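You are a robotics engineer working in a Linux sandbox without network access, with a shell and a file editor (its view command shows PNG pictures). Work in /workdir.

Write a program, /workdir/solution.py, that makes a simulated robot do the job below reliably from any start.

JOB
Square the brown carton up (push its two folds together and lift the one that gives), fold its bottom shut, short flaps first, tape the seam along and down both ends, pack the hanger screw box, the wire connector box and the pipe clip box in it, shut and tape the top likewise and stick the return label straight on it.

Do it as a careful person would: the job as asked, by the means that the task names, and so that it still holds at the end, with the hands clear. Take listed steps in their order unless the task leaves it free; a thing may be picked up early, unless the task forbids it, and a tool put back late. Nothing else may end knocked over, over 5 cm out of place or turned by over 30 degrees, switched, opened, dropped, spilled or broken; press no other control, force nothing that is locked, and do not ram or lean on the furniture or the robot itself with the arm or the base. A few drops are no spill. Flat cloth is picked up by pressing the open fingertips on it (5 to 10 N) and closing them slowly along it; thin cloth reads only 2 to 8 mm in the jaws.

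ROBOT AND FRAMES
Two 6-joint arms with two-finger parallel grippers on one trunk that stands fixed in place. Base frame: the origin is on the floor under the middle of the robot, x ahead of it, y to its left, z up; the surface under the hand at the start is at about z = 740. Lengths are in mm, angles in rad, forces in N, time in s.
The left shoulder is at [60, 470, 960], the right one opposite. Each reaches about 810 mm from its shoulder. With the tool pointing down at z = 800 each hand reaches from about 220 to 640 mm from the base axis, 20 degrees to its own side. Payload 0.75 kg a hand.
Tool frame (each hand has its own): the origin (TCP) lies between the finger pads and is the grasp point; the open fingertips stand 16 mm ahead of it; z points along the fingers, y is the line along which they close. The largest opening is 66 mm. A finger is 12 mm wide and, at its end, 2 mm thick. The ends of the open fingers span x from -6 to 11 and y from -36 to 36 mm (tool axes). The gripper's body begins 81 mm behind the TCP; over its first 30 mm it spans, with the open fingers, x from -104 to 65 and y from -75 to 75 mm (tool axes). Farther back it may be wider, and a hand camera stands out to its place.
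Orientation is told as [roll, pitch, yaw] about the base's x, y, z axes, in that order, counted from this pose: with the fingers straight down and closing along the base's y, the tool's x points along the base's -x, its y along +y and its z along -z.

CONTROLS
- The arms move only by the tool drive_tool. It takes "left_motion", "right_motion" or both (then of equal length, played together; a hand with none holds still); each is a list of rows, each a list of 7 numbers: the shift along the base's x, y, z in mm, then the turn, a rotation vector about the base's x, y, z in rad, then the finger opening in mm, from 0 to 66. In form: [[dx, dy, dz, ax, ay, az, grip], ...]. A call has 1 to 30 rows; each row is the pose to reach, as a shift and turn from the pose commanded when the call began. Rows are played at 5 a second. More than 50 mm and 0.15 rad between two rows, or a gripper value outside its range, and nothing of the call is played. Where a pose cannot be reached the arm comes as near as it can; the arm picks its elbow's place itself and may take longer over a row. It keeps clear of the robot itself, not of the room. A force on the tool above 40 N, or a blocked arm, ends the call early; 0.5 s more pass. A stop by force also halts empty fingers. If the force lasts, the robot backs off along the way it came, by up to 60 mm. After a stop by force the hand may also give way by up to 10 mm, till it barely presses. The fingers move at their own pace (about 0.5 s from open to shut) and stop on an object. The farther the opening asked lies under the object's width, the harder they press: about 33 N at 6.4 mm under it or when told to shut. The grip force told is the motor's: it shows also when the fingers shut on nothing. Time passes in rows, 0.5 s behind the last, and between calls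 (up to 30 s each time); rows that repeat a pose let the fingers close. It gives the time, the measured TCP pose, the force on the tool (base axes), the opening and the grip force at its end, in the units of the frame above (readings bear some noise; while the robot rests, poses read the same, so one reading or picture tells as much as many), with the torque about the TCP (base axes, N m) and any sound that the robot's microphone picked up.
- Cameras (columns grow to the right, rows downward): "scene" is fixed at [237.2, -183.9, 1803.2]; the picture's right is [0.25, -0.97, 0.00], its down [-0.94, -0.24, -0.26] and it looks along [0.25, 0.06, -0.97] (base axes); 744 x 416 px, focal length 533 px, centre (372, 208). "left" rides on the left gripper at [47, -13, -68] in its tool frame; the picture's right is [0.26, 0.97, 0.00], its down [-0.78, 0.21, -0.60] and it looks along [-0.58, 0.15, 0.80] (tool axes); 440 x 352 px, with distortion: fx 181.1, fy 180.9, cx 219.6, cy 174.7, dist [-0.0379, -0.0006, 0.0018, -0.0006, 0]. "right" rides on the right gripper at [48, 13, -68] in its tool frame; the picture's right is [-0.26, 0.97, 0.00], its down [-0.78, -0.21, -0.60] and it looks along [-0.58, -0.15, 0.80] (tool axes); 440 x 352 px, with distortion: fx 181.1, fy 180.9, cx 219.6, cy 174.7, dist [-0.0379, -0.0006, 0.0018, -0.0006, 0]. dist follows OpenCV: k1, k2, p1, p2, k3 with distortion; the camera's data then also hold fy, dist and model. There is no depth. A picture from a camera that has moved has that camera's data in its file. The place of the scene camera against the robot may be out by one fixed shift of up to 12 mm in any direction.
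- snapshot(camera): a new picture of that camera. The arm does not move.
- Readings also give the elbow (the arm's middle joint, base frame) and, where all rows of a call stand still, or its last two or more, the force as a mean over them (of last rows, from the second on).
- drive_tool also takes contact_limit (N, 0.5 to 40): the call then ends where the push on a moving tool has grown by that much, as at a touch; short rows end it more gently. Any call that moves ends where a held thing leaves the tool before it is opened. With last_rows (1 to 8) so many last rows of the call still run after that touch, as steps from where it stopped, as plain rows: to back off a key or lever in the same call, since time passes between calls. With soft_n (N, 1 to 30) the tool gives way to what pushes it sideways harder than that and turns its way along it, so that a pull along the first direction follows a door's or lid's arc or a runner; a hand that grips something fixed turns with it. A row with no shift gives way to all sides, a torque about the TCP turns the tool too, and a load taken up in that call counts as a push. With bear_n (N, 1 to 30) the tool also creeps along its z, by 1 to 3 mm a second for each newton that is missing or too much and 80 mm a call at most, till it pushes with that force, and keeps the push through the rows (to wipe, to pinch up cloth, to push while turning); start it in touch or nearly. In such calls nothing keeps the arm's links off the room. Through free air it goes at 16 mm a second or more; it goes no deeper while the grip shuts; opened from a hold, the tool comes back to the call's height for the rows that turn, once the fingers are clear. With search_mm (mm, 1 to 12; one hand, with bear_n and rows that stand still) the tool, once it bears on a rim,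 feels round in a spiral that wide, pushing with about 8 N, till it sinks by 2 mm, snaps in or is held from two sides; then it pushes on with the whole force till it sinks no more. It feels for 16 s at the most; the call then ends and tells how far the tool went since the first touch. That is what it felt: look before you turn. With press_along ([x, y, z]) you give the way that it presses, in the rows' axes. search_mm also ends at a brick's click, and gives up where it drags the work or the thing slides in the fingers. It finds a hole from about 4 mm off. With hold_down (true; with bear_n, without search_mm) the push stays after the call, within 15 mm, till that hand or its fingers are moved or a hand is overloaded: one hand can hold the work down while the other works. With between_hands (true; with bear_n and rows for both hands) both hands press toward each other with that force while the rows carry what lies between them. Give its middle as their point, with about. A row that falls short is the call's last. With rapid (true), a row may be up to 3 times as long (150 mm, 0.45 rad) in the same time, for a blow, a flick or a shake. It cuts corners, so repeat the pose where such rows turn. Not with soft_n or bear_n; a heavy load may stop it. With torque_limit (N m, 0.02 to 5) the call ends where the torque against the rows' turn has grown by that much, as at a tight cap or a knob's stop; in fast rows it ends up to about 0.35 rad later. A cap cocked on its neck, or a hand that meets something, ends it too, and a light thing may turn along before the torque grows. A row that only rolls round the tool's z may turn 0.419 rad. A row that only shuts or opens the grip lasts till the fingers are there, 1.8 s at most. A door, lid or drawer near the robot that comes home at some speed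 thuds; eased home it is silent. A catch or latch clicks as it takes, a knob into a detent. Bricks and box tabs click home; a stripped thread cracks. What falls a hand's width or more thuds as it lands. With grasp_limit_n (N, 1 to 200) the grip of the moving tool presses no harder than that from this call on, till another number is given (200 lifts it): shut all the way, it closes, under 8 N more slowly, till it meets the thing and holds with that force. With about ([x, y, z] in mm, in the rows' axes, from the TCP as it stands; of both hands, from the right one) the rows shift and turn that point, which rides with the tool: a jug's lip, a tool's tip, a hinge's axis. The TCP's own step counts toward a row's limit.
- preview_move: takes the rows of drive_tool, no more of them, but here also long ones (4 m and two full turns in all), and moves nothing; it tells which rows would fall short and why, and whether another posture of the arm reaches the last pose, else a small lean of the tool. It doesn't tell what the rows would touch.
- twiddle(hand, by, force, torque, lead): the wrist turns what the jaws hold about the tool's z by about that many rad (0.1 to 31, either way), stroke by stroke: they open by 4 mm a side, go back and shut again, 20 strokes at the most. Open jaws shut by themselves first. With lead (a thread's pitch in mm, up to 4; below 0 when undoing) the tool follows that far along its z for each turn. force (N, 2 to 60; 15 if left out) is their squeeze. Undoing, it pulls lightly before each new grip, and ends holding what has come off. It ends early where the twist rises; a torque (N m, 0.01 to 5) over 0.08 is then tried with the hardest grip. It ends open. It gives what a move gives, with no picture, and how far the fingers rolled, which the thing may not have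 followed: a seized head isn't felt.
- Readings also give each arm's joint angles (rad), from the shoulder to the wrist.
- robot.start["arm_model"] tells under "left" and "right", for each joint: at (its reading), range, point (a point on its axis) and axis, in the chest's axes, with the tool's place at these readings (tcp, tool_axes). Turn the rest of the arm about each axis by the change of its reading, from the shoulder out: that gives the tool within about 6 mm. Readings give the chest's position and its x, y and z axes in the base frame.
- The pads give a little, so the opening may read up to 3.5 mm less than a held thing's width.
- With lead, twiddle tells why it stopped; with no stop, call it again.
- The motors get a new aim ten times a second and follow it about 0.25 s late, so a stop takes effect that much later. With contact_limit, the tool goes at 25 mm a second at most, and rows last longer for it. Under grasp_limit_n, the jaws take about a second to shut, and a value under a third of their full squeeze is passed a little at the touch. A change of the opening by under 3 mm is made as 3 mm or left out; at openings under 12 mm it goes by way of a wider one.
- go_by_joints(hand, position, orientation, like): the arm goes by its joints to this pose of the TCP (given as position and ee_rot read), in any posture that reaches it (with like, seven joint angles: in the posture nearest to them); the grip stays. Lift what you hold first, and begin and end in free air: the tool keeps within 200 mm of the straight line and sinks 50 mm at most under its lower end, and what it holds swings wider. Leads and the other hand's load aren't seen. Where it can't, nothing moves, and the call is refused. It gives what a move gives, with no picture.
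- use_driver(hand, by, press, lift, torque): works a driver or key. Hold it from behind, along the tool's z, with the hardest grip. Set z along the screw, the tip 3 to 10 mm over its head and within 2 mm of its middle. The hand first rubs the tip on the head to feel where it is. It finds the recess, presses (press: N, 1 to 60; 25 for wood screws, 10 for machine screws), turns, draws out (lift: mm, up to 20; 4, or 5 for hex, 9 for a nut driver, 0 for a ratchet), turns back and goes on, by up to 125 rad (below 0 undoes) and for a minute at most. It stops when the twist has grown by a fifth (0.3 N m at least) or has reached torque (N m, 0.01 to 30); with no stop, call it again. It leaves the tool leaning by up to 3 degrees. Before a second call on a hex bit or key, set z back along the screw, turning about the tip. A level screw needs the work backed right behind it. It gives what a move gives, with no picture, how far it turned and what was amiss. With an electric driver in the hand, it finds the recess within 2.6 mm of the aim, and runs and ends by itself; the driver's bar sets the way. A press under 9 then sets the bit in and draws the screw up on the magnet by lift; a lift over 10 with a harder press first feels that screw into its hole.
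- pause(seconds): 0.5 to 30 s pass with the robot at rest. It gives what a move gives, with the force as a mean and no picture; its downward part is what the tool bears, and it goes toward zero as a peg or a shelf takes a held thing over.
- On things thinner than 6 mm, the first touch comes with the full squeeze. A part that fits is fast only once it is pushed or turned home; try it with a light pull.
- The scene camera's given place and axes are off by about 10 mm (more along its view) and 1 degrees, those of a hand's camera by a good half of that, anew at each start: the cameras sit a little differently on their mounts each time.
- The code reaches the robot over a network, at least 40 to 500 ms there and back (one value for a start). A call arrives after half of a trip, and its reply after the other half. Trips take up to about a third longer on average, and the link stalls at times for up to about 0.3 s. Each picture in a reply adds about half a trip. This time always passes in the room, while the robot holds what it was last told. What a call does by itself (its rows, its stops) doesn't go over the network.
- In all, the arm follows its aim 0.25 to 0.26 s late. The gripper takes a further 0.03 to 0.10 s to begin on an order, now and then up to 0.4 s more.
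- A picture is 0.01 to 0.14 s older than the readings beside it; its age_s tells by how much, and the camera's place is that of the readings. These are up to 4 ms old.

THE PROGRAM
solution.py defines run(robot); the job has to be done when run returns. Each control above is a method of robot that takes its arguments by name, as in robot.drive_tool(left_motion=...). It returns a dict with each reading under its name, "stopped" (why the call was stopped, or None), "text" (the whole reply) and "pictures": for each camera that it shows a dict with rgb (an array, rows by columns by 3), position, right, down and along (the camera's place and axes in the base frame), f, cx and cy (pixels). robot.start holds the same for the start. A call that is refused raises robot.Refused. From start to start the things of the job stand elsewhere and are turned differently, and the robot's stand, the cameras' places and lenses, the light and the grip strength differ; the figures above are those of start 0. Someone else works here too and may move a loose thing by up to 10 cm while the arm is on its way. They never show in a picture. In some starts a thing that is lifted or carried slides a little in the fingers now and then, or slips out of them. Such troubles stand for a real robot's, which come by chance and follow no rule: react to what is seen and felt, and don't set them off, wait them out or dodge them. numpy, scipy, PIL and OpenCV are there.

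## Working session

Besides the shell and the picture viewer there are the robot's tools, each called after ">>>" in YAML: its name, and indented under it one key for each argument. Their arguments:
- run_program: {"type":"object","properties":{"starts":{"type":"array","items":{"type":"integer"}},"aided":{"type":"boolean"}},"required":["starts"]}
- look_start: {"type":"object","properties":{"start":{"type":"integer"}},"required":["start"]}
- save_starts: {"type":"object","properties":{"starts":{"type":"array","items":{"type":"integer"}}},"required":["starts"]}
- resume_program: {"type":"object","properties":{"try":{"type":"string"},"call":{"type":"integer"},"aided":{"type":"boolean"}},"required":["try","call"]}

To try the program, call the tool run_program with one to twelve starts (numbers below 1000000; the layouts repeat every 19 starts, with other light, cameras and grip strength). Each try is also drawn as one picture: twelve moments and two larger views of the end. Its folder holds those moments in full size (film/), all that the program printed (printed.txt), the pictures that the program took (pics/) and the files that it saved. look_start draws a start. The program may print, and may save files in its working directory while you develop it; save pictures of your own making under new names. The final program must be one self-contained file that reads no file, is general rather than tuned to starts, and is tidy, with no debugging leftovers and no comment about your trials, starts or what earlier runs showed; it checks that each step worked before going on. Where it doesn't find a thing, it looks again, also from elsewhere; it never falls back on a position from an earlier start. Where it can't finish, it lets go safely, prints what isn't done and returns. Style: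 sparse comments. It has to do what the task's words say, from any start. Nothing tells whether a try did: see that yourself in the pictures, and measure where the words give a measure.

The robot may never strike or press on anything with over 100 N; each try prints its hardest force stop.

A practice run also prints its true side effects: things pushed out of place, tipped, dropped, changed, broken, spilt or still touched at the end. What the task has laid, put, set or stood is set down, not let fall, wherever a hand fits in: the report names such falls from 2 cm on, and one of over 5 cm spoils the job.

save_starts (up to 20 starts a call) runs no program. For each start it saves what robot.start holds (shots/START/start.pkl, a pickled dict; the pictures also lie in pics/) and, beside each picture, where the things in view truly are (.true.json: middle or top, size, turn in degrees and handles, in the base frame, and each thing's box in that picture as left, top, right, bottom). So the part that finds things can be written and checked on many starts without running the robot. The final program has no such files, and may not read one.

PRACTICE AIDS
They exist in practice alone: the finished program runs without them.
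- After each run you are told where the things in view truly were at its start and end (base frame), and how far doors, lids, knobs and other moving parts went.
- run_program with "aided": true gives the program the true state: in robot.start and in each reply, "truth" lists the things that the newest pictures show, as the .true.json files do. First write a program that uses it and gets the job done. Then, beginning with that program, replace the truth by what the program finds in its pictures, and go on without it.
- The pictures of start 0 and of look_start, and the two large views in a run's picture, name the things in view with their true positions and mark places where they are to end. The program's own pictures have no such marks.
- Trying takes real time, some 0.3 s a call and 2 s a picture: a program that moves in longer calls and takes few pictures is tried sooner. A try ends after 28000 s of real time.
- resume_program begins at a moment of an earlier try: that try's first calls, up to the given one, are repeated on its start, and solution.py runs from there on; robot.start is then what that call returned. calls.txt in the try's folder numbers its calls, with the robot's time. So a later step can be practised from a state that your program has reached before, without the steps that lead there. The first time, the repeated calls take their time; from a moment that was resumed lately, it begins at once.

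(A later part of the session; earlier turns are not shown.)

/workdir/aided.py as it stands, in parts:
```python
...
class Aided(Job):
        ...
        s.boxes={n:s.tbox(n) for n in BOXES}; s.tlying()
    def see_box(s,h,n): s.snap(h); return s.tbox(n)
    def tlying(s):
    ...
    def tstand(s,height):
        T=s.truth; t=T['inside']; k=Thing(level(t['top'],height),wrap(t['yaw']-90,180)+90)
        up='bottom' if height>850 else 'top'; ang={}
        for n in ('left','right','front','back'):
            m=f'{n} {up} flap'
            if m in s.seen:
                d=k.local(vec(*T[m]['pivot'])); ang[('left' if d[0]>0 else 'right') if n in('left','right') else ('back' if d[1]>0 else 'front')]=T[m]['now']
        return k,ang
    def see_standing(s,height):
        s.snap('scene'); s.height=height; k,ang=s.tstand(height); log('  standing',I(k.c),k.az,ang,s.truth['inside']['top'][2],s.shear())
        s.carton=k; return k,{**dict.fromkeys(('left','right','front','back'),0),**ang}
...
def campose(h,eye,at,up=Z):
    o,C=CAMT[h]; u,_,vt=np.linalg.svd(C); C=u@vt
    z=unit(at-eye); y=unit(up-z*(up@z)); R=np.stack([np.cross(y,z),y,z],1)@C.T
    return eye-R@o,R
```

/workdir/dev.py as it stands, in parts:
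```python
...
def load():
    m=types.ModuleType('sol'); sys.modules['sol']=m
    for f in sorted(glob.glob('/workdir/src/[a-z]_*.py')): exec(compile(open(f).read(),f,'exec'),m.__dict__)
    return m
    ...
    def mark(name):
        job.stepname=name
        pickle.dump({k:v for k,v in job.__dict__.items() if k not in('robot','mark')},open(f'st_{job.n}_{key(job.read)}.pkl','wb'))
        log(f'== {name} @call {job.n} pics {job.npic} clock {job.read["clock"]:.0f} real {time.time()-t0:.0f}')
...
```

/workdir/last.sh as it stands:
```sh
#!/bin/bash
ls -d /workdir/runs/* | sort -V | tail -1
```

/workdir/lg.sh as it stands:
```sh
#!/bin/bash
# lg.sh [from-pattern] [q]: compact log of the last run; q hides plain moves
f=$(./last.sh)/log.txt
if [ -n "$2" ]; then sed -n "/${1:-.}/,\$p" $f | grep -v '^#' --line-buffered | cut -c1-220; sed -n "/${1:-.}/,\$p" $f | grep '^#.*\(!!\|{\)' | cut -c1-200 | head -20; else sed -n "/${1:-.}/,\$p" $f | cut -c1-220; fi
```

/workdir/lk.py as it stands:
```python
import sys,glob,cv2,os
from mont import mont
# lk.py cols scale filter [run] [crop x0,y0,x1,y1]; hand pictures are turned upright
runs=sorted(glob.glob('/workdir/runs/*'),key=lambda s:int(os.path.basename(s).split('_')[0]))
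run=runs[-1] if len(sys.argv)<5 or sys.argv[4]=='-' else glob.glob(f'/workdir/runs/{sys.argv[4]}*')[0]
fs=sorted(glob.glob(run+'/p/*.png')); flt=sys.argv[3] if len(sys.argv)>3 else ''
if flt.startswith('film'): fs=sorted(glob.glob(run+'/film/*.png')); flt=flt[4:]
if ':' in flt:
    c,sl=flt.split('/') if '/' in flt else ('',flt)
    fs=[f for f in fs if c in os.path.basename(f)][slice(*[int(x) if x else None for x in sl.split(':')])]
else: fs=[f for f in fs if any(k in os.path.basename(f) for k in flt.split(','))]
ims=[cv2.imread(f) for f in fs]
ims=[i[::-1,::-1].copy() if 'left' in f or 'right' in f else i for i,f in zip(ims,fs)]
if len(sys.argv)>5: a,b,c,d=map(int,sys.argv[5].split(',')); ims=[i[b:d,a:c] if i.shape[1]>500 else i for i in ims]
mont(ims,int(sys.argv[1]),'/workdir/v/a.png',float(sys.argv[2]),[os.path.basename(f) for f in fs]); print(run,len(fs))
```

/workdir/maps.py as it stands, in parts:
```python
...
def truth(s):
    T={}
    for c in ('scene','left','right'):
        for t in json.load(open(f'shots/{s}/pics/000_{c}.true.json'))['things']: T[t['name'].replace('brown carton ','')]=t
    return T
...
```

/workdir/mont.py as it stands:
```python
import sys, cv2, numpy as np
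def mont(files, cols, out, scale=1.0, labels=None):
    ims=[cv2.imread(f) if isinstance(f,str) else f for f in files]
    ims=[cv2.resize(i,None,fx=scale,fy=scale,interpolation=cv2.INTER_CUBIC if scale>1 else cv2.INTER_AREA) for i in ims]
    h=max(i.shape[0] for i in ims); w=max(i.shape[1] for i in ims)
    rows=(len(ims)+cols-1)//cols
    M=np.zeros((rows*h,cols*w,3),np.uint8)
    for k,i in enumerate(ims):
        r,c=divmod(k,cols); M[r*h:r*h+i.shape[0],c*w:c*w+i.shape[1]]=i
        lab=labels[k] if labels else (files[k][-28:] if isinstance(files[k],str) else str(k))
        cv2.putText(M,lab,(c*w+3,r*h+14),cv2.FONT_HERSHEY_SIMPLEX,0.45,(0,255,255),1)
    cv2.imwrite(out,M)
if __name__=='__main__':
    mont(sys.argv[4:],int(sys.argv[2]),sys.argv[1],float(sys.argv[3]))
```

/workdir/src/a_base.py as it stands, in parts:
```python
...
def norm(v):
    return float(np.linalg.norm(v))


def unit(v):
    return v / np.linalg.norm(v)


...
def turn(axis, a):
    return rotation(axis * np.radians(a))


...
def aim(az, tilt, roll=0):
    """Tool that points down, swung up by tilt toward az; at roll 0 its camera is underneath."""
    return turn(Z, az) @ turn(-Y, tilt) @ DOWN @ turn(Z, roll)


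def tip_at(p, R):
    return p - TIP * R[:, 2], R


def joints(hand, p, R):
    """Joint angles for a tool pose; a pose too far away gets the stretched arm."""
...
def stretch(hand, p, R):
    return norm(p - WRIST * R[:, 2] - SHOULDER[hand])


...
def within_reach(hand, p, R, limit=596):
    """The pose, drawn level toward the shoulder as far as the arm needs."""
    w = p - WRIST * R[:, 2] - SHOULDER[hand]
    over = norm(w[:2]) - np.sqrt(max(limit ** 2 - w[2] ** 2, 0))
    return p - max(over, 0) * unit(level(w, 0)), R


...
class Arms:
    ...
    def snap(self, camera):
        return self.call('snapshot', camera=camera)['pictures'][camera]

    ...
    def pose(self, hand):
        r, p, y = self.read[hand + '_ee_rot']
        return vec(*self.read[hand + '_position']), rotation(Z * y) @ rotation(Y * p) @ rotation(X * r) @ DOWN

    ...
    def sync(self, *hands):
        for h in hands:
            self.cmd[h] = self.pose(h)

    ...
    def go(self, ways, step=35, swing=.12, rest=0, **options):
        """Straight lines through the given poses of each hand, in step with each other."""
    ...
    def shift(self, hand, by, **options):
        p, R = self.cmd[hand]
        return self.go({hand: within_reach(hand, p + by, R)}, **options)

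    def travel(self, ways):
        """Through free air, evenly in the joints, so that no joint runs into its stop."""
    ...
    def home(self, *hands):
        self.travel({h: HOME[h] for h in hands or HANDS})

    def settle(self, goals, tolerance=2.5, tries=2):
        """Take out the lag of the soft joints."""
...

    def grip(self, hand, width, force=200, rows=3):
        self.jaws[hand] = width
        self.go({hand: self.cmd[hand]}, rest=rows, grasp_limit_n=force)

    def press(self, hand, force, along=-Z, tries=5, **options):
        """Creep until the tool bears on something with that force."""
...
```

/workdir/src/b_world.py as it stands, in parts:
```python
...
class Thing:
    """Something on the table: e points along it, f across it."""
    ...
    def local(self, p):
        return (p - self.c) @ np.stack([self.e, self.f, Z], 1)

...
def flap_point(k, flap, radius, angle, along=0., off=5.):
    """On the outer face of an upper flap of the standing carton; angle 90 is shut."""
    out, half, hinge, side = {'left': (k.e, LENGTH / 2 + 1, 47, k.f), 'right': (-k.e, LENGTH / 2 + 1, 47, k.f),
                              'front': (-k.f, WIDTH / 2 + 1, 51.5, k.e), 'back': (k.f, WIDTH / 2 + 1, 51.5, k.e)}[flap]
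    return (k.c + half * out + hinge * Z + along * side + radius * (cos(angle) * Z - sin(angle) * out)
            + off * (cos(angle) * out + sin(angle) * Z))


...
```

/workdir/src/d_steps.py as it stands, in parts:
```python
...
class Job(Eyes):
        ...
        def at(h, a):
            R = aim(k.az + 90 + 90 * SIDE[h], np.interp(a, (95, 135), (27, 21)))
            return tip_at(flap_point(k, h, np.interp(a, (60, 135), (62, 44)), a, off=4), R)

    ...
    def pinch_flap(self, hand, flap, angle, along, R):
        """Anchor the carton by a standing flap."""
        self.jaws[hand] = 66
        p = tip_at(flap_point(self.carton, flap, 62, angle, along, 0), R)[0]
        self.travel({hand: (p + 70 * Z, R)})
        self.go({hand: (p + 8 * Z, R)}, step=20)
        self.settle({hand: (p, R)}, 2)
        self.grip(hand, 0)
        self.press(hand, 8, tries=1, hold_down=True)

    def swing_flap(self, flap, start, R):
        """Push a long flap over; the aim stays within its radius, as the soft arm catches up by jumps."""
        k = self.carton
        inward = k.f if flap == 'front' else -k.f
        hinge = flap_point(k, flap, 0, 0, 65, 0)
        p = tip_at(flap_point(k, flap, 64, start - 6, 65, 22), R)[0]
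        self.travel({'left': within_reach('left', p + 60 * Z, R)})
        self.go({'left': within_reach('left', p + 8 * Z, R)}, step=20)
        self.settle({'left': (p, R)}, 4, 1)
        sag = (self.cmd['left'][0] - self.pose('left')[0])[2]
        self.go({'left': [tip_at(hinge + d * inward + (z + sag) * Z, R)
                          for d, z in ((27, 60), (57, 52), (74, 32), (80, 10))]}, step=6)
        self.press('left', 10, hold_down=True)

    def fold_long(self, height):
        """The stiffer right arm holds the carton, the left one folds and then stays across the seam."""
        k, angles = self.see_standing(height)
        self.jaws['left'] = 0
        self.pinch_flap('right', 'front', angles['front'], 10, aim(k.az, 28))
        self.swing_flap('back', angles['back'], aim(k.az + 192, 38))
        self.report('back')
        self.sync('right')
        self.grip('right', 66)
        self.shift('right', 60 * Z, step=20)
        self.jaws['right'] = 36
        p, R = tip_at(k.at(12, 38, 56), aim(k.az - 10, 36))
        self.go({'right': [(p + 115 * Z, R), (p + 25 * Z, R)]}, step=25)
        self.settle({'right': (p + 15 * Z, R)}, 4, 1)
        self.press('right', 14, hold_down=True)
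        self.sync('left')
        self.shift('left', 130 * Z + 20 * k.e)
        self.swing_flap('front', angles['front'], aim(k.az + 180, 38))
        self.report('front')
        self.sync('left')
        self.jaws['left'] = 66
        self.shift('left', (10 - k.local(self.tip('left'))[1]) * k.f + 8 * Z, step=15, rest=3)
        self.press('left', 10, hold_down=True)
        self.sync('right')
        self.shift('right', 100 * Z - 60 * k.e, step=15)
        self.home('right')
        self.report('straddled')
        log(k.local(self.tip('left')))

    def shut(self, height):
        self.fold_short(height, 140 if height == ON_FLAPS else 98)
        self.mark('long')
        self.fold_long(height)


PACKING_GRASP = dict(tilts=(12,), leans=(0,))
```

```bash
cd /workdir && python3 - <<'E'
s=open('src/d_steps.py').read()
s=s.replace("""        self.travel({'left': within_reach('left', p + 60 * Z, R)})
        self.go({'left': within_reach('left', p + 8 * Z, R)}, step=20)
        self.settle({'left': (p, R)}, 4, 1)
""","""        self.travel({'left': within_reach('left', p + 65 * Z, R)})
        self.land('left', p, R)
""").replace("((27, 60), (57, 52), (74, 32), (80, 10))","((27, 56), (57, 46), (74, 26), (80, 5))")
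s=s.replace("flap_point(k, flap, 0, 0, 65, 0)","flap_point(k, flap, 0, 0, 68, 0)").replace("start - 6, 65, 22)","start - 6, 68, 22)")
s=s.replace("aim(k.az + 192, 38)","aim(k.az + 192, 45)").replace("angles['front'], aim(k.az + 180, 38)","angles['front'], aim(k.az + 180, 45)")
s=s.replace("""        p, R = tip_at(k.at(12, 38, 56), aim(k.az - 10, 36))
        self.go({'right': [(p + 115 * Z, R), (p + 25 * Z, R)]}, step=25)
        self.settle({'right': (p + 15 * Z, R)}, 4, 1)
""","""        p, R = tip_at(k.at(8, 46, 56), aim(k.az, 26))
        self.go({'right': within_reach('right', p + 115 * Z, R)}, step=25)
        self.land('right', p + 12 * Z, R)
""")
s=s.replace("""        self.go({hand: (p + 8 * Z, R)}, step=20)
        self.settle({hand: (p, R)}, 2)
        self.grip(hand, 0)""","""        self.land(hand, p, R)
        self.grip(hand, 0)""")
open('src/d_steps.py','w').write(s)
s=open('src/a_base.py').read()
s=s.replace('''    def grip(self''','''    def land(self, hand, p, R):
        """Come down to a pose from above, allowing for the lag that shows on the way."""
        self.go({hand: within_reach(hand, p + 36 * Z, R)}, step=22)
        for _ in range(2):
            off = p - self.pose(hand)[0]
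            if norm(off) > 4:
                self.shift(hand, off, step=12)

    def grip(self''')
open('src/a_base.py','w').write(s)
E
```

```text
(no output)
```

>>> resume_program:
  try: "050_start5"
  call: 116
  aided: true

```text
start 5: the program ran to its end; ended at 285 s after 34 calls; force stops 0; side effects: rt carton is still touched; rt carton front bottom is still touched; picture: runs/056_start5/film.png
truly, at the start (base frame, mm): hanger screw box middle [398.0, 162.0, 760.0], turned 84.0 degrees; brown carton inside top [475.0, -165.0, 828.0], turned -90.0 degrees; wire connector box middle [503.0, 227.0, 760.0], turned -74.0 degrees; pipe clip box middle [512.0, 92.0, 758.0], turned 139.0 degrees; return label middle [620.0, 80.0, 815.0], turned -90.0 degrees; brown carton left bottom flap middle [430.0, -130.0, 749.0], turned to 0.0 degrees (shut 90.0, open 0.0); brown carton front bottom flap middle [426.0, -165.0, 742.0], turned to 0.0 degrees (shut 90.0, open 0.0); brown carton left wall middle [520.0, -130.0, 749.0], turned to 2.0 degrees (shut 90.0, open 0.0); brown carton back bottom flap middle [426.0, -335.0, 752.0], turned to 0.0 degrees (shut 90.0, open 0.0); brown carton back wall middle [520.0, -335.0, 752.0], turned to 178.0 degrees (shut 90.0, open 0.0); brown carton left top flap middle [610.0, -130.0, 749.0], turned to 0.0 degrees (shut 90.0, open 0.0); brown carton front top flap middle [614.0, -165.0, 742.0], turned to 0.0 degrees (shut 90.0, open 0.0); label feeder middle [646.0, 80.0, 777.0], turned -90.0 degrees; brown carton back top flap middle [614.0, -335.0, 752.0], turned to 0.0 degrees (shut 90.0, open 0.0)
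truly, at the end (base frame, mm): brown carton middle [384.0, -165.0, 876.0], turned -74.0 degrees; hanger screw box middle [407.0, 331.0, 760.0], turned 180.0 degrees; brown carton inside top [468.0, -141.0, 921.0], turned -74.0 degrees; wire connector box middle [503.0, 227.0, 760.0], turned -74.0 degrees; pipe clip box middle [543.0, 345.0, 758.0], turned 179.0 degrees; return label middle [620.0, 80.0, 815.0], turned -90.0 degrees; brown carton front bottom flap middle [407.0, -158.0, 963.0], turned to 33.2 degrees (shut 90.0, open 0.0); brown carton left bottom flap middle [447.0, -64.0, 924.0], turned to 88.6 degrees (shut 90.0, open 0.0); brown carton left wall middle [434.0, -22.0, 876.0], turned to 91.0 degrees (shut 90.0, open 0.0); brown carton front top flap middle [381.0, -166.0, 783.0], turned to -4.0 degrees (shut 90.0, open 0.0); brown carton back bottom flap middle [517.0, -124.0, 952.0], turned to 53.4 degrees (shut 90.0, open 0.0); brown carton right bottom flap middle [488.0, -216.0, 923.0], turned to 89.3 degrees (shut 90.0, open 0.0); brown carton left top flap middle [434.0, -22.0, 786.0], turned to -0.7 degrees (shut 90.0, open 0.0); brown carton back wall middle [550.0, -115.0, 876.0], turned to 89.0 degrees (shut 90.0, open 0.0); brown carton right wall middle [500.0, -257.0, 876.0], turned to 91.0 degrees (shut 90.0, open 0.0); brown carton back top flap middle [543.0, -117.0, 782.0], turned to 9.5 degrees (shut 90.0, open 0.0)
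truly, parts that move: brown carton left bottom flap turns from 90 (shut) to 0 (open) degrees: 0 at the start, 0 to 99.3 on the way, 88.6 at the end; brown carton front bottom flap turns from 90 (shut) to 0 (open) degrees: 0 at the start, -5.1 to 42.7 on the way, 33.2 at the end; brown carton left wall turns from 90 (shut) to 0 (open) degrees: 2 at the start, 2 to 92.1 on the way, 91 at the end; brown carton back bottom flap turns from 90 (shut) to 0 (open) degrees: 0 at the start, 0 to 90.3 on the way, 53.4 at the end; brown carton back wall turns from 90 (shut) to 0 (open) degrees: 178 at the start, 87.9 to 178 on the way, 89 at the end; brown carton left top flap turns from 90 (shut) to 0 (open) degrees: 0 at the start, -0.7 to 1.4 on the way, -0.7 at the end; brown carton front top flap turns from 90 (shut) to 0 (open) degrees: 0 at the start, -4 to 0.8 on the way, -4 at the end; brown carton back top flap turns from 90 (shut) to 0 (open) degrees: 0 at the start, -0.2 to 16.9 on the way, 9.5 at the end
```

```bash
cd /workdir && ./lg.sh; python3 lk.py 3 0.7 film6:12
```

```text
== fold_long @call 116 pics 10 clock 217 real 0
  standing (428,-142,875) 120.0 {'left': 97.2, 'right': 98.0, 'front': 0.0, 'back': 0.0} 921.0 [87.7]
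#118 R(352,-187,1078) lag(0,4,-5) F(-8,-5,-4) g66
#119 R(354,-186,1049) lag(-2,3,-10) F(2,1,5) g66
#120 R(353,-183,1003) lag(-3,3,-11) F(2,-1,5) g66
#121 R(352,-182,1002) lag(-2,2,-10) F(-1,-2,3) g2
#122 R(354,-181,1002) lag(-4,1,-9) F(7,1,14) g2 bear8
#123 L(483,-13,1076) lag(3,-4,-12) F(-11,11,-5) g0
#124 L(484,-15,1046) lag(1,-2,-11) F(6,-7,4) g0
#125 L(488,-13,1012) lag(-1,-6,-24) F(4,-4,8) g0
#126 L(490,-14,1009) lag(-5,-10,-34) F(2,-1,13) g0
#127 L(396,-68,946) lag(-4,-4,-37) F(2,-3,12) g0
#128 L(396,-68,946) lag(-4,-4,-36) F(0,1,12) g0 bear10
   back (428,-139,875) 122.0 {'left': 90.0, 'right': 90.0, 'front': -0.1, 'back': 90.3} 921.0 [87.7]
#130 R(352,-182,995) lag(1,0,6) F(-0,0,2) g66
#131 R(352,-181,1041) lag(1,-0,20) F(0,1,-6) g66
#132 R(464,-121,1047) lag(1,1,13) F(-17,-11,-8) g36
#133 R(466,-118,970) lag(1,-0,23) F(19,11,3) g36
#134 R(466,-118,957) lag(2,-1,24) F(19,11,2) g36
#135 R(468,-117,947) lag(0,-1,34) F(11,5,17) g35 bear14
#136 R(469,-117,947) lag(-0,-2,0) F(7,3,18) g35 bear14
#137 L(382,-50,1029) lag(2,-0,36) F(1,-2,-5) g0
#138 L(286,-129,1045) lag(3,-2,19) F(-5,15,-5) g0
#139 L(286,-130,1024) lag(3,-1,11) F(2,-3,3) g0
#140 L(286,-130,998) lag(5,-1,13) F(0,-2,4) g0
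#141 L(339,-102,964) lag(44,26,-8) F(-6,-5,14) g0
#142 L(339,-102,963) lag(44,26,-8) F(-7,-5,12) g0 bear10
   front (435,-135,875) 121.0 {'left': 90.1, 'right': 90.0, 'front': 42.7, 'back': 90.3} 921.0 [88.2]
#144 L(341,-101,965) lag(57,33,7) F(-1,-1,1) g66 !!stopped in row 6 (left hand): the arm was blocked (hand on something o
#145 L(336,-105,953) lag(4,4,12) F(-3,-2,9) g65 bear10
#146 L(334,-108,945) lag(6,6,8) F(-3,-1,12) g65 bear10
#147 L(335,-108,945) lag(6,7,0) F(-5,2,12) g65 bear10
#148 R(510,-172,1046) lag(1,-4,-0) F(-20,-8,-6) g36
#149 R(292,-466,1098) lag(-2,-4,-8) F(8,0,6) g36
   straddled (468,-141,875) 106.0 {'left': 88.6, 'right': 89.3, 'front': 33.2, 'back': 53.4} 921.0 [91.0]
[ 64.  -63.4  58.3]
== end @call 150 pics 14 clock 285 real 75
/workdir/runs/056_start5 6
```

```bash
cd /workdir && python3 - <<'E'
s=open('src/d_steps.py').read()
old=s[s.index("        sag = (self.cmd['left'][0]"):s.index("    def fold_long")]
new='''        for _ in range(10):
            tip = self.tip('left') - hinge
            if tip @ inward > 33:
                break
            self.shift('left', np.clip(38 - tip @ inward, 8, 25) * inward + np.clip(62 - tip[2], -6, 6) * Z, step=6)
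        log('  swung', tip @ inward, tip[2])
        aimed = (self.cmd['left'][0] + TIP * R[:, 2] - hinge) @ inward
        self.shift('left', (np.clip(aimed, 70, 82) - aimed) * inward - tip[2] * Z, step=6)
        self.press('left', 13, hold_down=True)

'''
s=s.replace(old,new)
s=s.replace('"""Push a long flap over; the aim stays within its radius, as the soft arm catches up by jumps."""','"""Push a long flap near its edge until it leans, then press it down."""')
s=s.replace("tip_at(flap_point(k, flap, 64, start - 6, 68, 22), R)","tip_at(flap_point(k, flap, 66, start - 6, 68, 22), R)")
open('src/d_steps.py','w').write(s)
E
```

```text
(no output)
```

>>> resume_program:
  try: "050_start5"
  call: 116
  aided: true

```text
start 5: the program ran to its end; ended at 295 s after 43 calls; force stops 0; side effects: rt carton back bottom is still touched; rt carton front bottom is still touched; picture: runs/057_start5/film.png
truly, at the start (base frame, mm): hanger screw box middle [398.0, 162.0, 760.0], turned 84.0 degrees; brown carton inside top [475.0, -165.0, 828.0], turned -90.0 degrees; wire connector box middle [503.0, 227.0, 760.0], turned -74.0 degrees; pipe clip box middle [512.0, 92.0, 758.0], turned 139.0 degrees; return label middle [620.0, 80.0, 815.0], turned -90.0 degrees; brown carton left bottom flap middle [430.0, -130.0, 749.0], turned to 0.0 degrees (shut 90.0, open 0.0); brown carton front bottom flap middle [426.0, -165.0, 742.0], turned to 0.0 degrees (shut 90.0, open 0.0); brown carton left wall middle [520.0, -130.0, 749.0], turned to 2.0 degrees (shut 90.0, open 0.0); brown carton back bottom flap middle [426.0, -335.0, 752.0], turned to 0.0 degrees (shut 90.0, open 0.0); brown carton back wall middle [520.0, -335.0, 752.0], turned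 to 178.0 degrees (shut 90.0, open 0.0); brown carton left top flap middle [610.0, -130.0, 749.0], turned to 0.0 degrees (shut 90.0, open 0.0); brown carton front top flap middle [614.0, -165.0, 742.0], turned to 0.0 degrees (shut 90.0, open 0.0); label feeder middle [646.0, 80.0, 777.0], turned -90.0 degrees; brown carton back top flap middle [614.0, -335.0, 752.0], turned to 0.0 degrees (shut 90.0, open 0.0)
truly, at the end (base frame, mm): brown carton middle [361.0, -177.0, 876.0], turned -60.0 degrees; hanger screw box middle [407.0, 331.0, 760.0], turned 180.0 degrees; brown carton inside top [436.0, -134.0, 921.0], turned -60.0 degrees; wire connector box middle [503.0, 227.0, 760.0], turned -74.0 degrees; pipe clip box middle [543.0, 345.0, 758.0], turned 179.0 degrees; return label middle [620.0, 80.0, 815.0], turned -90.0 degrees; brown carton left bottom flap middle [397.0, -67.0, 923.0], turned to 90.1 degrees (shut 90.0, open 0.0); brown carton front bottom flap middle [398.0, -156.0, 927.0], turned to 90.3 degrees (shut 90.0, open 0.0); brown carton left wall middle [376.0, -29.0, 876.0], turned to 89.5 degrees (shut 90.0, open 0.0); brown carton back bottom flap middle [475.0, -113.0, 927.0], turned to 89.4 degrees (shut 90.0, open 0.0); brown carton back wall middle [512.0, -92.0, 876.0], turned to 90.5 degrees (shut 90.0, open 0.0); brown carton right bottom flap middle [476.0, -203.0, 923.0], turned to 90.1 degrees (shut 90.0, open 0.0); brown carton left top flap middle [376.0, -30.0, 786.0], turned to 1.4 degrees (shut 90.0, open 0.0); brown carton front top flap middle [360.0, -178.0, 783.0], turned to -1.6 degrees (shut 90.0, open 0.0); brown carton back top flap middle [509.0, -94.0, 783.0], turned to 4.7 degrees (shut 90.0, open 0.0); brown carton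 right wall middle [498.0, -240.0, 876.0], turned to 89.5 degrees (shut 90.0, open 0.0)
truly, parts that move: brown carton left bottom flap turns from 90 (shut) to 0 (open) degrees: 0 at the start, 0 to 97.2 on the way, 90.1 at the end; brown carton front bottom flap turns from 90 (shut) to 0 (open) degrees: 0 at the start, -0.1 to 90.3 on the way, 90.3 at the end; brown carton left wall turns from 90 (shut) to 0 (open) degrees: 2 at the start, 2 to 89.5 on the way, 89.5 at the end; brown carton back bottom flap turns from 90 (shut) to 0 (open) degrees: 0 at the start, 0 to 90.3 on the way, 89.4 at the end; brown carton back wall turns from 90 (shut) to 0 (open) degrees: 178 at the start, 90.5 to 178 on the way, 90.5 at the end; brown carton left top flap turns from 90 (shut) to 0 (open) degrees: 0 at the start, 0 to 1.4 on the way, 1.4 at the end; brown carton front top flap turns from 90 (shut) to 0 (open) degrees: 0 at the start, -1.6 to 2.2 on the way, -1.6 at the end; brown carton back top flap turns from 90 (shut) to 0 (open) degrees: 0 at the start, 0 to 5.3 on the way, 4.7 at the end
```

```bash
cd /workdir && ./lg.sh '#123'; python3 lk.py 3 0.7 film6:12
```

```text
#123 L(483,-14,1078) lag(3,-4,-12) F(-11,11,-5) g0
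#124 L(485,-15,1047) lag(1,-2,-10) F(6,-8,4) g0
#125 L(487,-14,1014) lag(-0,-5,-23) F(2,-2,7) g0
#126 L(490,-15,1010) lag(-4,-8,-32) F(3,-1,11) g0
#127 L(477,-22,1006) lag(-13,-13,-33) F(7,-4,14) g0
#128 L(453,-36,993) lag(-10,-12,-27) F(4,-1,9) g0
#129 L(441,-40,989) lag(-20,-21,-17) F(2,5,2) g0
#130 L(427,-46,988) lag(-22,-23,-9) F(3,6,-1) g0
  swung 35.7 50.2
#131 L(405,-65,955) lag(-2,-6,-27) F(2,-1,8) g0
#132 L(403,-71,946) lag(-1,-0,-18) F(2,-4,16) g0 bear13
#133 L(404,-71,946) lag(-1,1,0) F(2,-3,15) g0 bear13
   back (426,-138,875) 123.0 {'left': 90.1, 'right': 90.0, 'front': 0.5, 'back': 90.3} 921.0 [87.7]
#135 R(352,-182,995) lag(1,0,7) F(-2,-2,1) g66
#136 R(352,-182,1042) lag(1,0,20) F(0,1,-6) g66
#137 R(465,-121,1048) lag(-0,1,13) F(-18,-10,-7) g36
#138 R(467,-118,970) lag(0,-1,23) F(20,12,3) g36
#139 R(466,-118,956) lag(1,-0,24) F(20,11,1) g36
#140 R(469,-117,947) lag(-2,-2,34) F(11,5,16) g36 bear14
#141 R(469,-116,947) lag(-2,-2,0) F(10,5,19) g36 bear14
#142 L(391,-50,1029) lag(2,-4,47) F(1,-1,-5) g0
#143 L(284,-126,1036) lag(5,-5,30) F(-5,14,-4) g0
#144 L(285,-126,1013) lag(4,-4,24) F(1,-2,4) g0
#145 L(289,-130,998) lag(4,-5,27) F(-2,5,2) g0
#146 L(303,-122,988) lag(12,-0,39) F(3,-15,2) g0
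#147 L(310,-118,987) lag(26,8,46) F(2,-20,-1) g0
#148 L(322,-110,988) lag(36,12,51) F(-2,-12,-4) g0
#149 L(349,-95,998) lag(30,10,47) F(-4,-5,-4) g0
  swung 41.0 59.6
#150 L(358,-94,976) lag(22,9,9) F(-2,-5,11) g0
#151 L(367,-89,955) lag(13,4,30) F(0,-6,9) g0 bear13
#152 L(369,-89,947) lag(11,4,8) F(-2,0,16) g0 bear13
#153 L(369,-89,947) lag(11,4,0) F(-3,1,16) g0 bear13
   front (434,-135,875) 120.0 {'left': 90.0, 'right': 90.0, 'front': 90.3, 'back': 90.3} 921.0 [89.4]
#155 L(394,-74,948) lag(5,3,8) F(-6,4,7) g66
#156 L(394,-75,947) lag(5,3,8) F(-3,2,11) g66 bear10
#157 R(495,-169,1022) lag(5,2,24) F(-19,-9,-6) g36
#158 R(288,-472,1073) lag(2,2,17) F(7,0,6) g36
   straddled (436,-134,875) 120.0 {'left': 90.1, 'right': 90.1, 'front': 90.3, 'back': 89.4} 921.0 [89.5]
[63.7  7.5 61.5]
== end @call 159 pics 14 clock 294 real 80
/workdir/runs/057_start5 6
```

```bash
cd /workdir && python3 - <<'E'
s=open('src/d_steps.py').read()
new='''    # ---- taping

    def take_gun(self):
        """Lift the gun by its handle and let it swing down in line with the fingers."""
        self.jaws['right'] = 56
        gun = self.see_gun()
        p, R = gun.at(-100, 17, 27), aim(gun.az, 0)
        self.travel({'right': (p + 110 * Z, R)})
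        self.land('right', p, R)
        self.grip('right', 0)
        self.gun_grasp = self.pose('right')
        self.go({'right': [(p + a * gun.e + b * Z, R) for a, b in ((20, 100), (70, 200), (70, 300))]}, step=20)
        self.let_hang()

    def let_hang(self):
        self.grip('right', 0, 10, 8)
        self.grip('right', 0, 200, 5)

    def gun_pose(self, roller, slope, lean=0):
        """Tool pose for a place of the roller, with the handle sloping up toward the carton's right end."""
        k = self.carton
        u = cos(slope) * k.e - sin(slope) * Z
        G = np.stack([-k.f, np.cross(k.f, u), u], 1)
        return roller - G @ ROLLER, turn(G[:, 1], -lean) @ G

    def roller(self, lean=0):
        p, R = self.pose('right')
        return p + turn(R[:, 1], lean) @ R @ ROLLER

'''
s=s.replace("    def shut(self, height):",new+"    def shut(self, height):").replace("PACKING_GRASP = ","ROLLER = vec(4, -31, 245)\nPACKING_GRASP = ")
open('src/d_steps.py','w').write(s)
s=open('aided.py').read()
s=s.replace("    def see_box(","""    def see_gun(s): return s.gun
    def gst(s,tag='',cam='scene',lean=0):
        s.snap(cam); k=s.carton; t=s.truth['red tape gun']; txt=''
        if 'red tape gun' in s.seen:
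            c=vec(*t['centre']); h=vec(*t['handles'][0]); a=unit(c-h); p,R=s.pose('right'); y=R[:,1]; w=unit(np.cross(a,y)); u=turn(w,-10.3)@a; v=np.cross(w,u)
            txt=f"true {I(k.local(h+230*u-31*v))} slope {np.degrees(np.arctan2(-u[2],u@k.e)):.0f}"
        kk=s.tstand(s.height)[0]
        log('  ',tag,'roller',I(k.local(s.roller(lean))),txt,'carton',I(k.local(kk.c)) if 'inside' in s.seen else '?',round(kk.az-k.az),[{a:b for a,b in s.truth[n].items() if a not in('box','name')} for n in s.seen if 'tape' in n and 'gun' not in n])
    def see_box(""")
open('aided.py','w').write(s)
E
cat > cfg.py <<'E'
exec(open('/workdir/aided.py').read())
def main(job):
    s=job; k,_=s.see_standing(ON_FLAPS)
    s.take_gun(); s.gst('hang','right'); s.mark('strip1')
    g=lambda e,z,ph=15: s.gun_pose(k.at(e,0,z),ph)
    s.travel({'right':[s.gun_pose(k.at(-330,0,60),70),g(-120,150,30),g(10,130)]}); s.gst('over'); s.snap('right')
    s.go({'right':g(10,100)},step=10); s.gst('100')
    for z in (80,60,40,20):
        s.go({'right':g(10,z)},step=6); s.gst(z)
    s.snap('right')
E
```

```text
(no output)
```

>>> resume_program:
  try: "057_start5"
  call: 159
  aided: true

```text
start 5: the program ran to its end; ended at 312 s after 11 calls; force stops 0; side effects: rt carton back bottom is still touched; rt carton front bottom is still touched; rt gun is still touched; picture: runs/058_start5/film.png
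truly, at the start (base frame, mm): hanger screw box middle [398.0, 162.0, 760.0], turned 84.0 degrees; brown carton inside top [475.0, -165.0, 828.0], turned -90.0 degrees; wire connector box middle [503.0, 227.0, 760.0], turned -74.0 degrees; pipe clip box middle [512.0, 92.0, 758.0], turned 139.0 degrees; return label middle [620.0, 80.0, 815.0], turned -90.0 degrees; brown carton left bottom flap middle [430.0, -130.0, 749.0], turned to 0.0 degrees (shut 90.0, open 0.0); brown carton front bottom flap middle [426.0, -165.0, 742.0], turned to 0.0 degrees (shut 90.0, open 0.0); brown carton left wall middle [520.0, -130.0, 749.0], turned to 2.0 degrees (shut 90.0, open 0.0); brown carton back bottom flap middle [426.0, -335.0, 752.0], turned to 0.0 degrees (shut 90.0, open 0.0); brown carton back wall middle [520.0, -335.0, 752.0], turned to 178.0 degrees (shut 90.0, open 0.0); brown carton left top flap middle [610.0, -130.0, 749.0], turned to 0.0 degrees (shut 90.0, open 0.0); brown carton front top flap middle [614.0, -165.0, 742.0], turned to 0.0 degrees (shut 90.0, open 0.0); label feeder middle [646.0, 80.0, 777.0], turned -90.0 degrees; brown carton back top flap middle [614.0, -335.0, 752.0], turned to 0.0 degrees (shut 90.0, open 0.0)
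truly, at the end (base frame, mm): brown carton middle [362.0, -177.0, 876.0], turned -60.0 degrees; hanger screw box middle [407.0, 331.0, 760.0], turned 180.0 degrees; brown carton inside top [437.0, -134.0, 921.0], turned -60.0 degrees; wire connector box middle [503.0, 227.0, 760.0], turned -74.0 degrees; pipe clip box middle [543.0, 345.0, 758.0], turned 179.0 degrees; return label middle [620.0, 80.0, 815.0], turned -90.0 degrees; brown carton left bottom flap middle [398.0, -66.0, 923.0], turned to 90.1 degrees (shut 90.0, open 0.0); brown carton front bottom flap middle [399.0, -156.0, 927.0], turned to 90.3 degrees (shut 90.0, open 0.0); brown carton left wall middle [376.0, -29.0, 876.0], turned to 89.5 degrees (shut 90.0, open 0.0); brown carton back bottom flap middle [475.0, -113.0, 927.0], turned to 89.3 degrees (shut 90.0, open 0.0); brown carton back wall middle [513.0, -91.0, 876.0], turned to 90.5 degrees (shut 90.0, open 0.0); red tape gun middle [446.0, -417.0, 1032.0], turned 133.0 degrees; brown carton right bottom flap middle [477.0, -202.0, 923.0], turned to 90.1 degrees (shut 90.0, open 0.0); brown carton left top flap middle [377.0, -30.0, 786.0], turned to 1.4 degrees (shut 90.0, open 0.0); brown carton front top flap middle [360.0, -178.0, 783.0], turned to -1.9 degrees (shut 90.0, open 0.0); brown carton back top flap middle [509.0, -93.0, 783.0], turned to 5.0 degrees (shut 90.0, open 0.0)
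truly, parts that move: brown carton left bottom flap turns from 90 (shut) to 0 (open) degrees: 0 at the start, 0 to 97.2 on the way, 90.1 at the end; brown carton front bottom flap turns from 90 (shut) to 0 (open) degrees: 0 at the start, -0.1 to 90.3 on the way, 90.3 at the end; brown carton left wall turns from 90 (shut) to 0 (open) degrees: 2 at the start, 2 to 89.5 on the way, 89.5 at the end; brown carton back bottom flap turns from 90 (shut) to 0 (open) degrees: 0 at the start, 0 to 90.3 on the way, 89.3 at the end; brown carton back wall turns from 90 (shut) to 0 (open) degrees: 178 at the start, 90.5 to 178 on the way, 90.5 at the end; brown carton left top flap turns from 90 (shut) to 0 (open) degrees: 0 at the start, 0 to 1.4 on the way, 1.4 at the end; brown carton front top flap turns from 90 (shut) to 0 (open) degrees: 0 at the start, -1.9 to 2.2 on the way, -1.9 at the end; brown carton back top flap turns from 90 (shut) to 0 (open) degrees: 0 at the start, 0 to 5.3 on the way, 5 at the end
```

```bash
cd /workdir && ./lg.sh; python3 lk.py 3 0.9 right,0171_s,0172_s
```

```text
  standing (436,-134,875) 120.0 {'left': 90.1, 'right': 90.1, 'front': 90.3, 'back': 89.4} 921.0 [89.5]
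#161 R(438,-628,856) lag(11,-2,21) F(-9,4,2) g56
#162 R(444,-631,786) lag(5,1,18) F(3,-1,4) g56
#163 R(442,-630,765) lag(11,1,20) F(-7,2,4) g56
#164 R(449,-630,766) lag(10,1,21) F(-10,4,3) g56
#165 R(449,-630,766) lag(10,1,21) F(-10,4,2) g22
#166 R(512,-620,1038) lag(6,2,28) F(-18,6,-10) g22
#167 R(512,-620,1039) lag(5,2,28) F(-13,4,-9) g22
#168 R(512,-621,1038) lag(5,3,28) F(0,-1,-3) g22
   hang roller (-474,-198,-82) true (-468,-195,-88) slope 85 carton (-0,1,0) 0 []
== strip1 @call 169 pics 16 clock 310 real 17
#170 R(474,-467,1131) lag(54,147,-33) F(8,0,-5) g22 {'right hand out of reach, approached as far as the arm can': 'row 5 (row 5: joint 5 at its end (1 is at the shoulder); short by 19.0 mm and 0.052 rad
Traceback (most recent call last):
  File "/workdir/dev.py", line 55, in run
    try: S.main(job)
         ~~~~~~^^^^^
  File "cfg", line 6, in main
  File "/workdir/src/a_base.py", line 221, in travel
    raise Failed('an arm was stopped on its way')
sol.Failed: an arm was stopped on its way

== end @call 170 pics 16 clock 312 real 19
/workdir/runs/058_start5 1
```

```bash
cd /workdir && cat > t1.py <<'E'
import dev,numpy as np
S=dev.load(); globals().update(S.__dict__)
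j=Job.__new__(Job)
for c,az in (((436,-134),120),((385,-125),110),((400,-125),95),((470,-150),105)):
  j.carton=k=Thing((*c,875),az); print(c,az)
  for lean in (30,45,60):
    out=[]
    for e,z,ph in ((10,110,15),(-135,0,15),(140,0,80),(150,80,80),(0,66,70)):
        p,R=j.gun_pose(k.at(e,0,z),ph,lean); q=joints('right',p,R); out.append('%.0f[%.1f %.1f %.1f]'%(stretch('right',p,R),*q[3:]))
    print('  ',lean,*out)
E
python3 t1.py
```

```text
(436, -134) 120
   30 515[1.3 1.6 -0.4] 586[1.3 1.8 -0.4] 556[-0.1 1.3 0.5] 610[-0.1 1.8 0.5] 553[0.3 1.4 0.1]
   45 463[1.5 1.3 -0.5] 535[1.4 1.5 -0.6] 510[-0.3 0.9 0.7] 565[-0.3 1.2 0.6] 503[0.3 1.0 0.1]
   60 414[1.7 1.1 -0.7] 484[1.6 1.3 -0.8] 468[-0.8 0.6 1.1] 521[-0.6 0.8 0.9] 453[0.3 0.5 0.1]
(385, -125) 110
   30 405[1.4 1.4 -0.5] 459[1.3 1.6 -0.8] 561[-0.2 1.3 0.8] 616[-0.3 1.8 0.7] 515[0.1 1.2 0.4]
   45 355[1.6 1.2 -0.7] 408[1.4 1.4 -0.9] 522[-0.5 1.0 1.0] 577[-0.5 1.3 0.9] 469[-0.0 0.9 0.5]
   60 310[1.9 0.9 -0.8] 356[1.7 1.3 -1.1] 487[-1.0 0.9 1.4] 540[-0.8 1.1 1.2] 424[-0.4 0.6 0.9]
(400, -125) 95
   30 326[1.5 1.2 -0.6] 352[1.3 1.5 -1.0] 595[-0.3 1.5 1.0] 650[-0.4 1.8 0.9] 512[-0.1 1.2 0.7]
   45 282[1.7 0.9 -0.7] 300[1.6 1.3 -1.1] 564[-0.6 1.3 1.2] 618[-0.6 1.6 0.9] 473[-0.4 1.0 1.0]
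   60 246[2.2 0.6 -1.0] 250[1.9 1.2 -1.3] 537[-1.0 1.1 1.5] 587[-0.9 1.3 1.2] 436[-0.8 0.8 1.4]
(470, -150) 105
   30 455[1.4 1.4 -0.5] 507[1.3 1.6 -0.6] 589[-0.2 1.4 0.7] 643[-0.2 1.7 0.6] 550[0.2 1.3 0.3]
   45 405[1.6 1.1 -0.6] 455[1.5 1.4 -0.8] 549[-0.5 1.0 0.9] 602[-0.4 1.4 0.7] 502[0.0 0.9 0.4]
   60 360[1.9 0.9 -0.8] 404[1.7 1.2 -1.0] 512[-0.9 0.8 1.3] 562[-0.7 1.0 1.0] 457[-0.3 0.5 0.7]
```

```bash
cd /workdir && cat > cfg.py <<'E'
exec(open('/workdir/aided.py').read())
def main(job):
    s=job; k=s.carton; L=55
    s.travel({'right':s.gun_pose(k.at(-380,40,-50),90,L)}); s.let_hang(); s.gst('hang',lean=L); s.mark('hung')
    g=lambda e,z,ph=15: s.gun_pose(k.at(e,0,z),ph,L)
    s.go({'right':[g(-230,90,50),g(-100,140,20),g(10,130)]},step=25); s.gst('over',lean=L); s.snap('left')
    for z in (100,80,60,40,20):
        s.go({'right':g(10,z)},step=6); s.gst(z,lean=L)
    s.snap('left')
E
```

```text
(no output)
```

>>> resume_program:
  try: "058_start5"
  call: 169
  aided: true

```text
start 5: the program ran to its end; ended at 330 s after 18 calls; force stops 0; side effects: rt carton front bottom is still touched; rt gun is still touched; picture: runs/059_start5/film.png
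truly, at the start (base frame, mm): hanger screw box middle [398.0, 162.0, 760.0], turned 84.0 degrees; brown carton inside top [475.0, -165.0, 828.0], turned -90.0 degrees; wire connector box middle [503.0, 227.0, 760.0], turned -74.0 degrees; pipe clip box middle [512.0, 92.0, 758.0], turned 139.0 degrees; return label middle [620.0, 80.0, 815.0], turned -90.0 degrees; brown carton left bottom flap middle [430.0, -130.0, 749.0], turned to 0.0 degrees (shut 90.0, open 0.0); brown carton front bottom flap middle [426.0, -165.0, 742.0], turned to 0.0 degrees (shut 90.0, open 0.0); brown carton left wall middle [520.0, -130.0, 749.0], turned to 2.0 degrees (shut 90.0, open 0.0); brown carton back bottom flap middle [426.0, -335.0, 752.0], turned to 0.0 degrees (shut 90.0, open 0.0); brown carton back wall middle [520.0, -335.0, 752.0], turned to 178.0 degrees (shut 90.0, open 0.0); brown carton left top flap middle [610.0, -130.0, 749.0], turned to 0.0 degrees (shut 90.0, open 0.0); brown carton front top flap middle [614.0, -165.0, 742.0], turned to 0.0 degrees (shut 90.0, open 0.0); label feeder middle [646.0, 80.0, 777.0], turned -90.0 degrees; brown carton back top flap middle [614.0, -335.0, 752.0], turned to 0.0 degrees (shut 90.0, open 0.0)
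truly, at the end (base frame, mm): brown carton middle [362.0, -177.0, 876.0], turned -60.0 degrees; hanger screw box middle [407.0, 331.0, 760.0], turned 180.0 degrees; brown carton inside top [437.0, -134.0, 921.0], turned -60.0 degrees; wire connector box middle [503.0, 227.0, 760.0], turned -74.0 degrees; pipe clip box middle [543.0, 345.0, 758.0], turned 179.0 degrees; return label middle [620.0, 80.0, 815.0], turned -90.0 degrees; brown carton left bottom flap middle [398.0, -66.0, 923.0], turned to 90.1 degrees (shut 90.0, open 0.0); brown carton front bottom flap middle [399.0, -155.0, 927.0], turned to 90.3 degrees (shut 90.0, open 0.0); brown carton left wall middle [377.0, -29.0, 876.0], turned to 89.5 degrees (shut 90.0, open 0.0); brown carton back bottom flap middle [475.0, -113.0, 927.0], turned to 90.3 degrees (shut 90.0, open 0.0); red tape gun middle [502.0, -222.0, 992.0], turned 125.0 degrees; brown carton back wall middle [513.0, -91.0, 876.0], turned to 90.5 degrees (shut 90.0, open 0.0); brown carton right wall middle [498.0, -240.0, 876.0], turned to 89.5 degrees (shut 90.0, open 0.0); brown carton right bottom flap middle [477.0, -202.0, 923.0], turned to 90.1 degrees (shut 90.0, open 0.0); brown carton front top flap middle [360.0, -178.0, 783.0], turned to -2.0 degrees (shut 90.0, open 0.0); brown carton right top flap middle [498.0, -240.0, 786.0], turned to 0.2 degrees (shut 90.0, open 0.0)
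truly, parts that move: brown carton left bottom flap turns from 90 (shut) to 0 (open) degrees: 0 at the start, 0 to 90.1 on the way, 90.1 at the end; brown carton front bottom flap turns from 90 (shut) to 0 (open) degrees: 0 at the start, 0 to 90.3 on the way, 90.3 at the end; brown carton left wall turns from 90 (shut) to 0 (open) degrees: 2 at the start, 2 to 89.5 on the way, 89.5 at the end; brown carton back bottom flap turns from 90 (shut) to 0 (open) degrees: 0 at the start, 0 to 90.3 on the way, 90.3 at the end; brown carton back wall turns from 90 (shut) to 0 (open) degrees: 178 at the start, 90.5 to 178 on the way, 90.5 at the end; brown carton left top flap turns from 90 (shut) to 0 (open) degrees: 0 at the start, 0 to 0 on the way, 0 at the end; brown carton front top flap turns from 90 (shut) to 0 (open) degrees: 0 at the start, -2 to 0 on the way, -2 at the end; brown carton back top flap turns from 90 (shut) to 0 (open) degrees: 0 at the start, 0 to 0 on the way, 0 at the end
```

```bash
cd /workdir && ./lg.sh; python3 lk.py 2 0.9 -2:
```

```text
#170 R(644,-418,1023) lag(4,3,47) F(20,-2,-3) g22
#171 R(644,-417,1023) lag(4,3,47) F(16,-2,-4) g22
#172 R(644,-417,1023) lag(5,3,47) F(16,-2,-5) g22
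   hang roller (-371,18,-97) true (-367,23,-105) slope 87 carton (-0,1,0) 0 []
== hung @call 173 pics 17 clock 317 real 11
#174 R(547,-322,1059) lag(2,1,39) F(14,-1,-7) g22
   over roller (9,-11,90) true (14,-5,89) slope 16 carton (-0,1,0) 0 []
#177 R(544,-322,1045) lag(4,1,24) F(2,-0,1) g22
   100 roller (9,-12,72) true (13,-6,70) slope 17 carton (-0,1,0) 0 []
#179 R(546,-322,1028) lag(3,1,21) F(3,-1,3) g22
   80 roller (13,-9,66) true (18,-2,69) slope 13 carton (-0,1,0) 0 []
#181 R(546,-324,1011) lag(3,2,18) F(2,-1,5) g22 {'heard': 'rip'}
   60 roller (16,-8,59) true (22,-2,69) slope 9 carton (-0,1,0) 0 []
#183 R(546,-325,992) lag(2,3,16) F(2,-1,5) g22
   40 roller (15,-8,44) true (25,-3,69) slope 5 carton (-0,1,0) 0 []
#185 R(547,-326,972) lag(2,4,16) F(2,0,5) g24
   20 roller (15,-7,27) true (27,-3,69) slope -0 carton (-0,1,0) 0 []
== end @call 187 pics 25 clock 330 real 36
/workdir/runs/059_start5 2
```

```bash
cd /workdir && cat > cfg.py <<'E'
exec(open('/workdir/aided.py').read())
def main(job):
    s=job; k=s.carton; L=55
    g=lambda e,z,ph=18: s.gun_pose(k.at(e,5,z),ph,L)
    s.go({'right':[g(-230,90,50),g(-100,140,20),g(10,130)]},step=25)
    s.go({'right':g(10,50)},step=8); s.gst('on',lean=L)
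    for e,z in ((-60,50),(-110,50),(-130,52),(-145,55),(-155,55),(-130,50),(-105,45),(-100,25),(-100,0),(-100,-15)):
        s.go({'right':g(e,z)},step=6); s.gst((e,z),lean=L)
    s.mark('down')
    s.go({'right':[g(-170,-10),g(-300,30)]},step=12); s.gst('off',lean=L)
    s.go({'right':[g(-230,90,50),s.gun_pose(k.at(-380,40,-50),90,L)]},step=25)
    s.sync('left'); s.shift('left',100*Z); s.travel({'left':campose('left',k.at(-20,-150,250),k.at(-50,0,50))}); s.snap('left'); s.home('left'); s.gst('end')
E
```

```text
(no output)
```

>>> resume_program:
  try: "059_start5"
  call: 173
  aided: true

```text
start 5: the program ran to its end; ended at 356 s after 31 calls; force stops 2, the hardest at 40 N; side effects: rt gun is still touched; picture: runs/060_start5/film.png
truly, at the start (base frame, mm): hanger screw box middle [398.0, 162.0, 760.0], turned 84.0 degrees; brown carton inside top [475.0, -165.0, 828.0], turned -90.0 degrees; wire connector box middle [503.0, 227.0, 760.0], turned -74.0 degrees; pipe clip box middle [512.0, 92.0, 758.0], turned 139.0 degrees; return label middle [620.0, 80.0, 815.0], turned -90.0 degrees; brown carton left bottom flap middle [430.0, -130.0, 749.0], turned to 0.0 degrees (shut 90.0, open 0.0); brown carton front bottom flap middle [426.0, -165.0, 742.0], turned to 0.0 degrees (shut 90.0, open 0.0); brown carton left wall middle [520.0, -130.0, 749.0], turned to 2.0 degrees (shut 90.0, open 0.0); brown carton back bottom flap middle [426.0, -335.0, 752.0], turned to 0.0 degrees (shut 90.0, open 0.0); brown carton back wall middle [520.0, -335.0, 752.0], turned to 178.0 degrees (shut 90.0, open 0.0); brown carton left top flap middle [610.0, -130.0, 749.0], turned to 0.0 degrees (shut 90.0, open 0.0); brown carton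 front top flap middle [614.0, -165.0, 742.0], turned to 0.0 degrees (shut 90.0, open 0.0); label feeder middle [646.0, 80.0, 777.0], turned -90.0 degrees; brown carton back top flap middle [614.0, -335.0, 752.0], turned to 0.0 degrees (shut 90.0, open 0.0)
truly, at the end (base frame, mm): brown carton middle [360.0, -179.0, 876.0], turned -60.0 degrees; hanger screw box middle [407.0, 331.0, 760.0], turned 180.0 degrees; brown carton inside top [435.0, -135.0, 921.0], turned -60.0 degrees; wire connector box middle [503.0, 227.0, 760.0], turned -74.0 degrees; pipe clip box middle [543.0, 345.0, 758.0], turned 179.0 degrees; return label middle [620.0, 80.0, 815.0], turned -90.0 degrees; red tape gun middle [634.0, -457.0, 905.0], turned 128.0 degrees; brown carton right wall middle [497.0, -241.0, 876.0], turned to 89.5 degrees (shut 90.0, open 0.0); leaflet middle [909.0, -250.0, 873.0], turned -90.0 degrees; brown carton right bottom flap middle [475.0, -204.0, 923.0], turned to 90.0 degrees (shut 90.0, open 0.0)
truly, parts that move: brown carton left bottom flap turns from 90 (shut) to 0 (open) degrees: 0 at the start, 0 to 90.1 on the way, 90 at the end; brown carton front bottom flap turns from 90 (shut) to 0 (open) degrees: 0 at the start, 0 to 90.3 on the way, 90.3 at the end; brown carton left wall turns from 90 (shut) to 0 (open) degrees: 2 at the start, 2 to 89.5 on the way, 89.5 at the end; brown carton back bottom flap turns from 90 (shut) to 0 (open) degrees: 0 at the start, 0 to 90.3 on the way, 90.2 at the end; brown carton back wall turns from 90 (shut) to 0 (open) degrees: 178 at the start, 90.5 to 178 on the way, 90.5 at the end; brown carton left top flap turns from 90 (shut) to 0 (open) degrees: 0 at the start, 0 to 1.4 on the way, 1.4 at the end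; brown carton front top flap turns from 90 (shut) to 0 (open) degrees: 0 at the start, -2.1 to 0 on the way, -0.8 at the end; brown carton back top flap turns from 90 (shut) to 0 (open) degrees: 0 at the start, 0 to 0 on the way, 0 at the end
```

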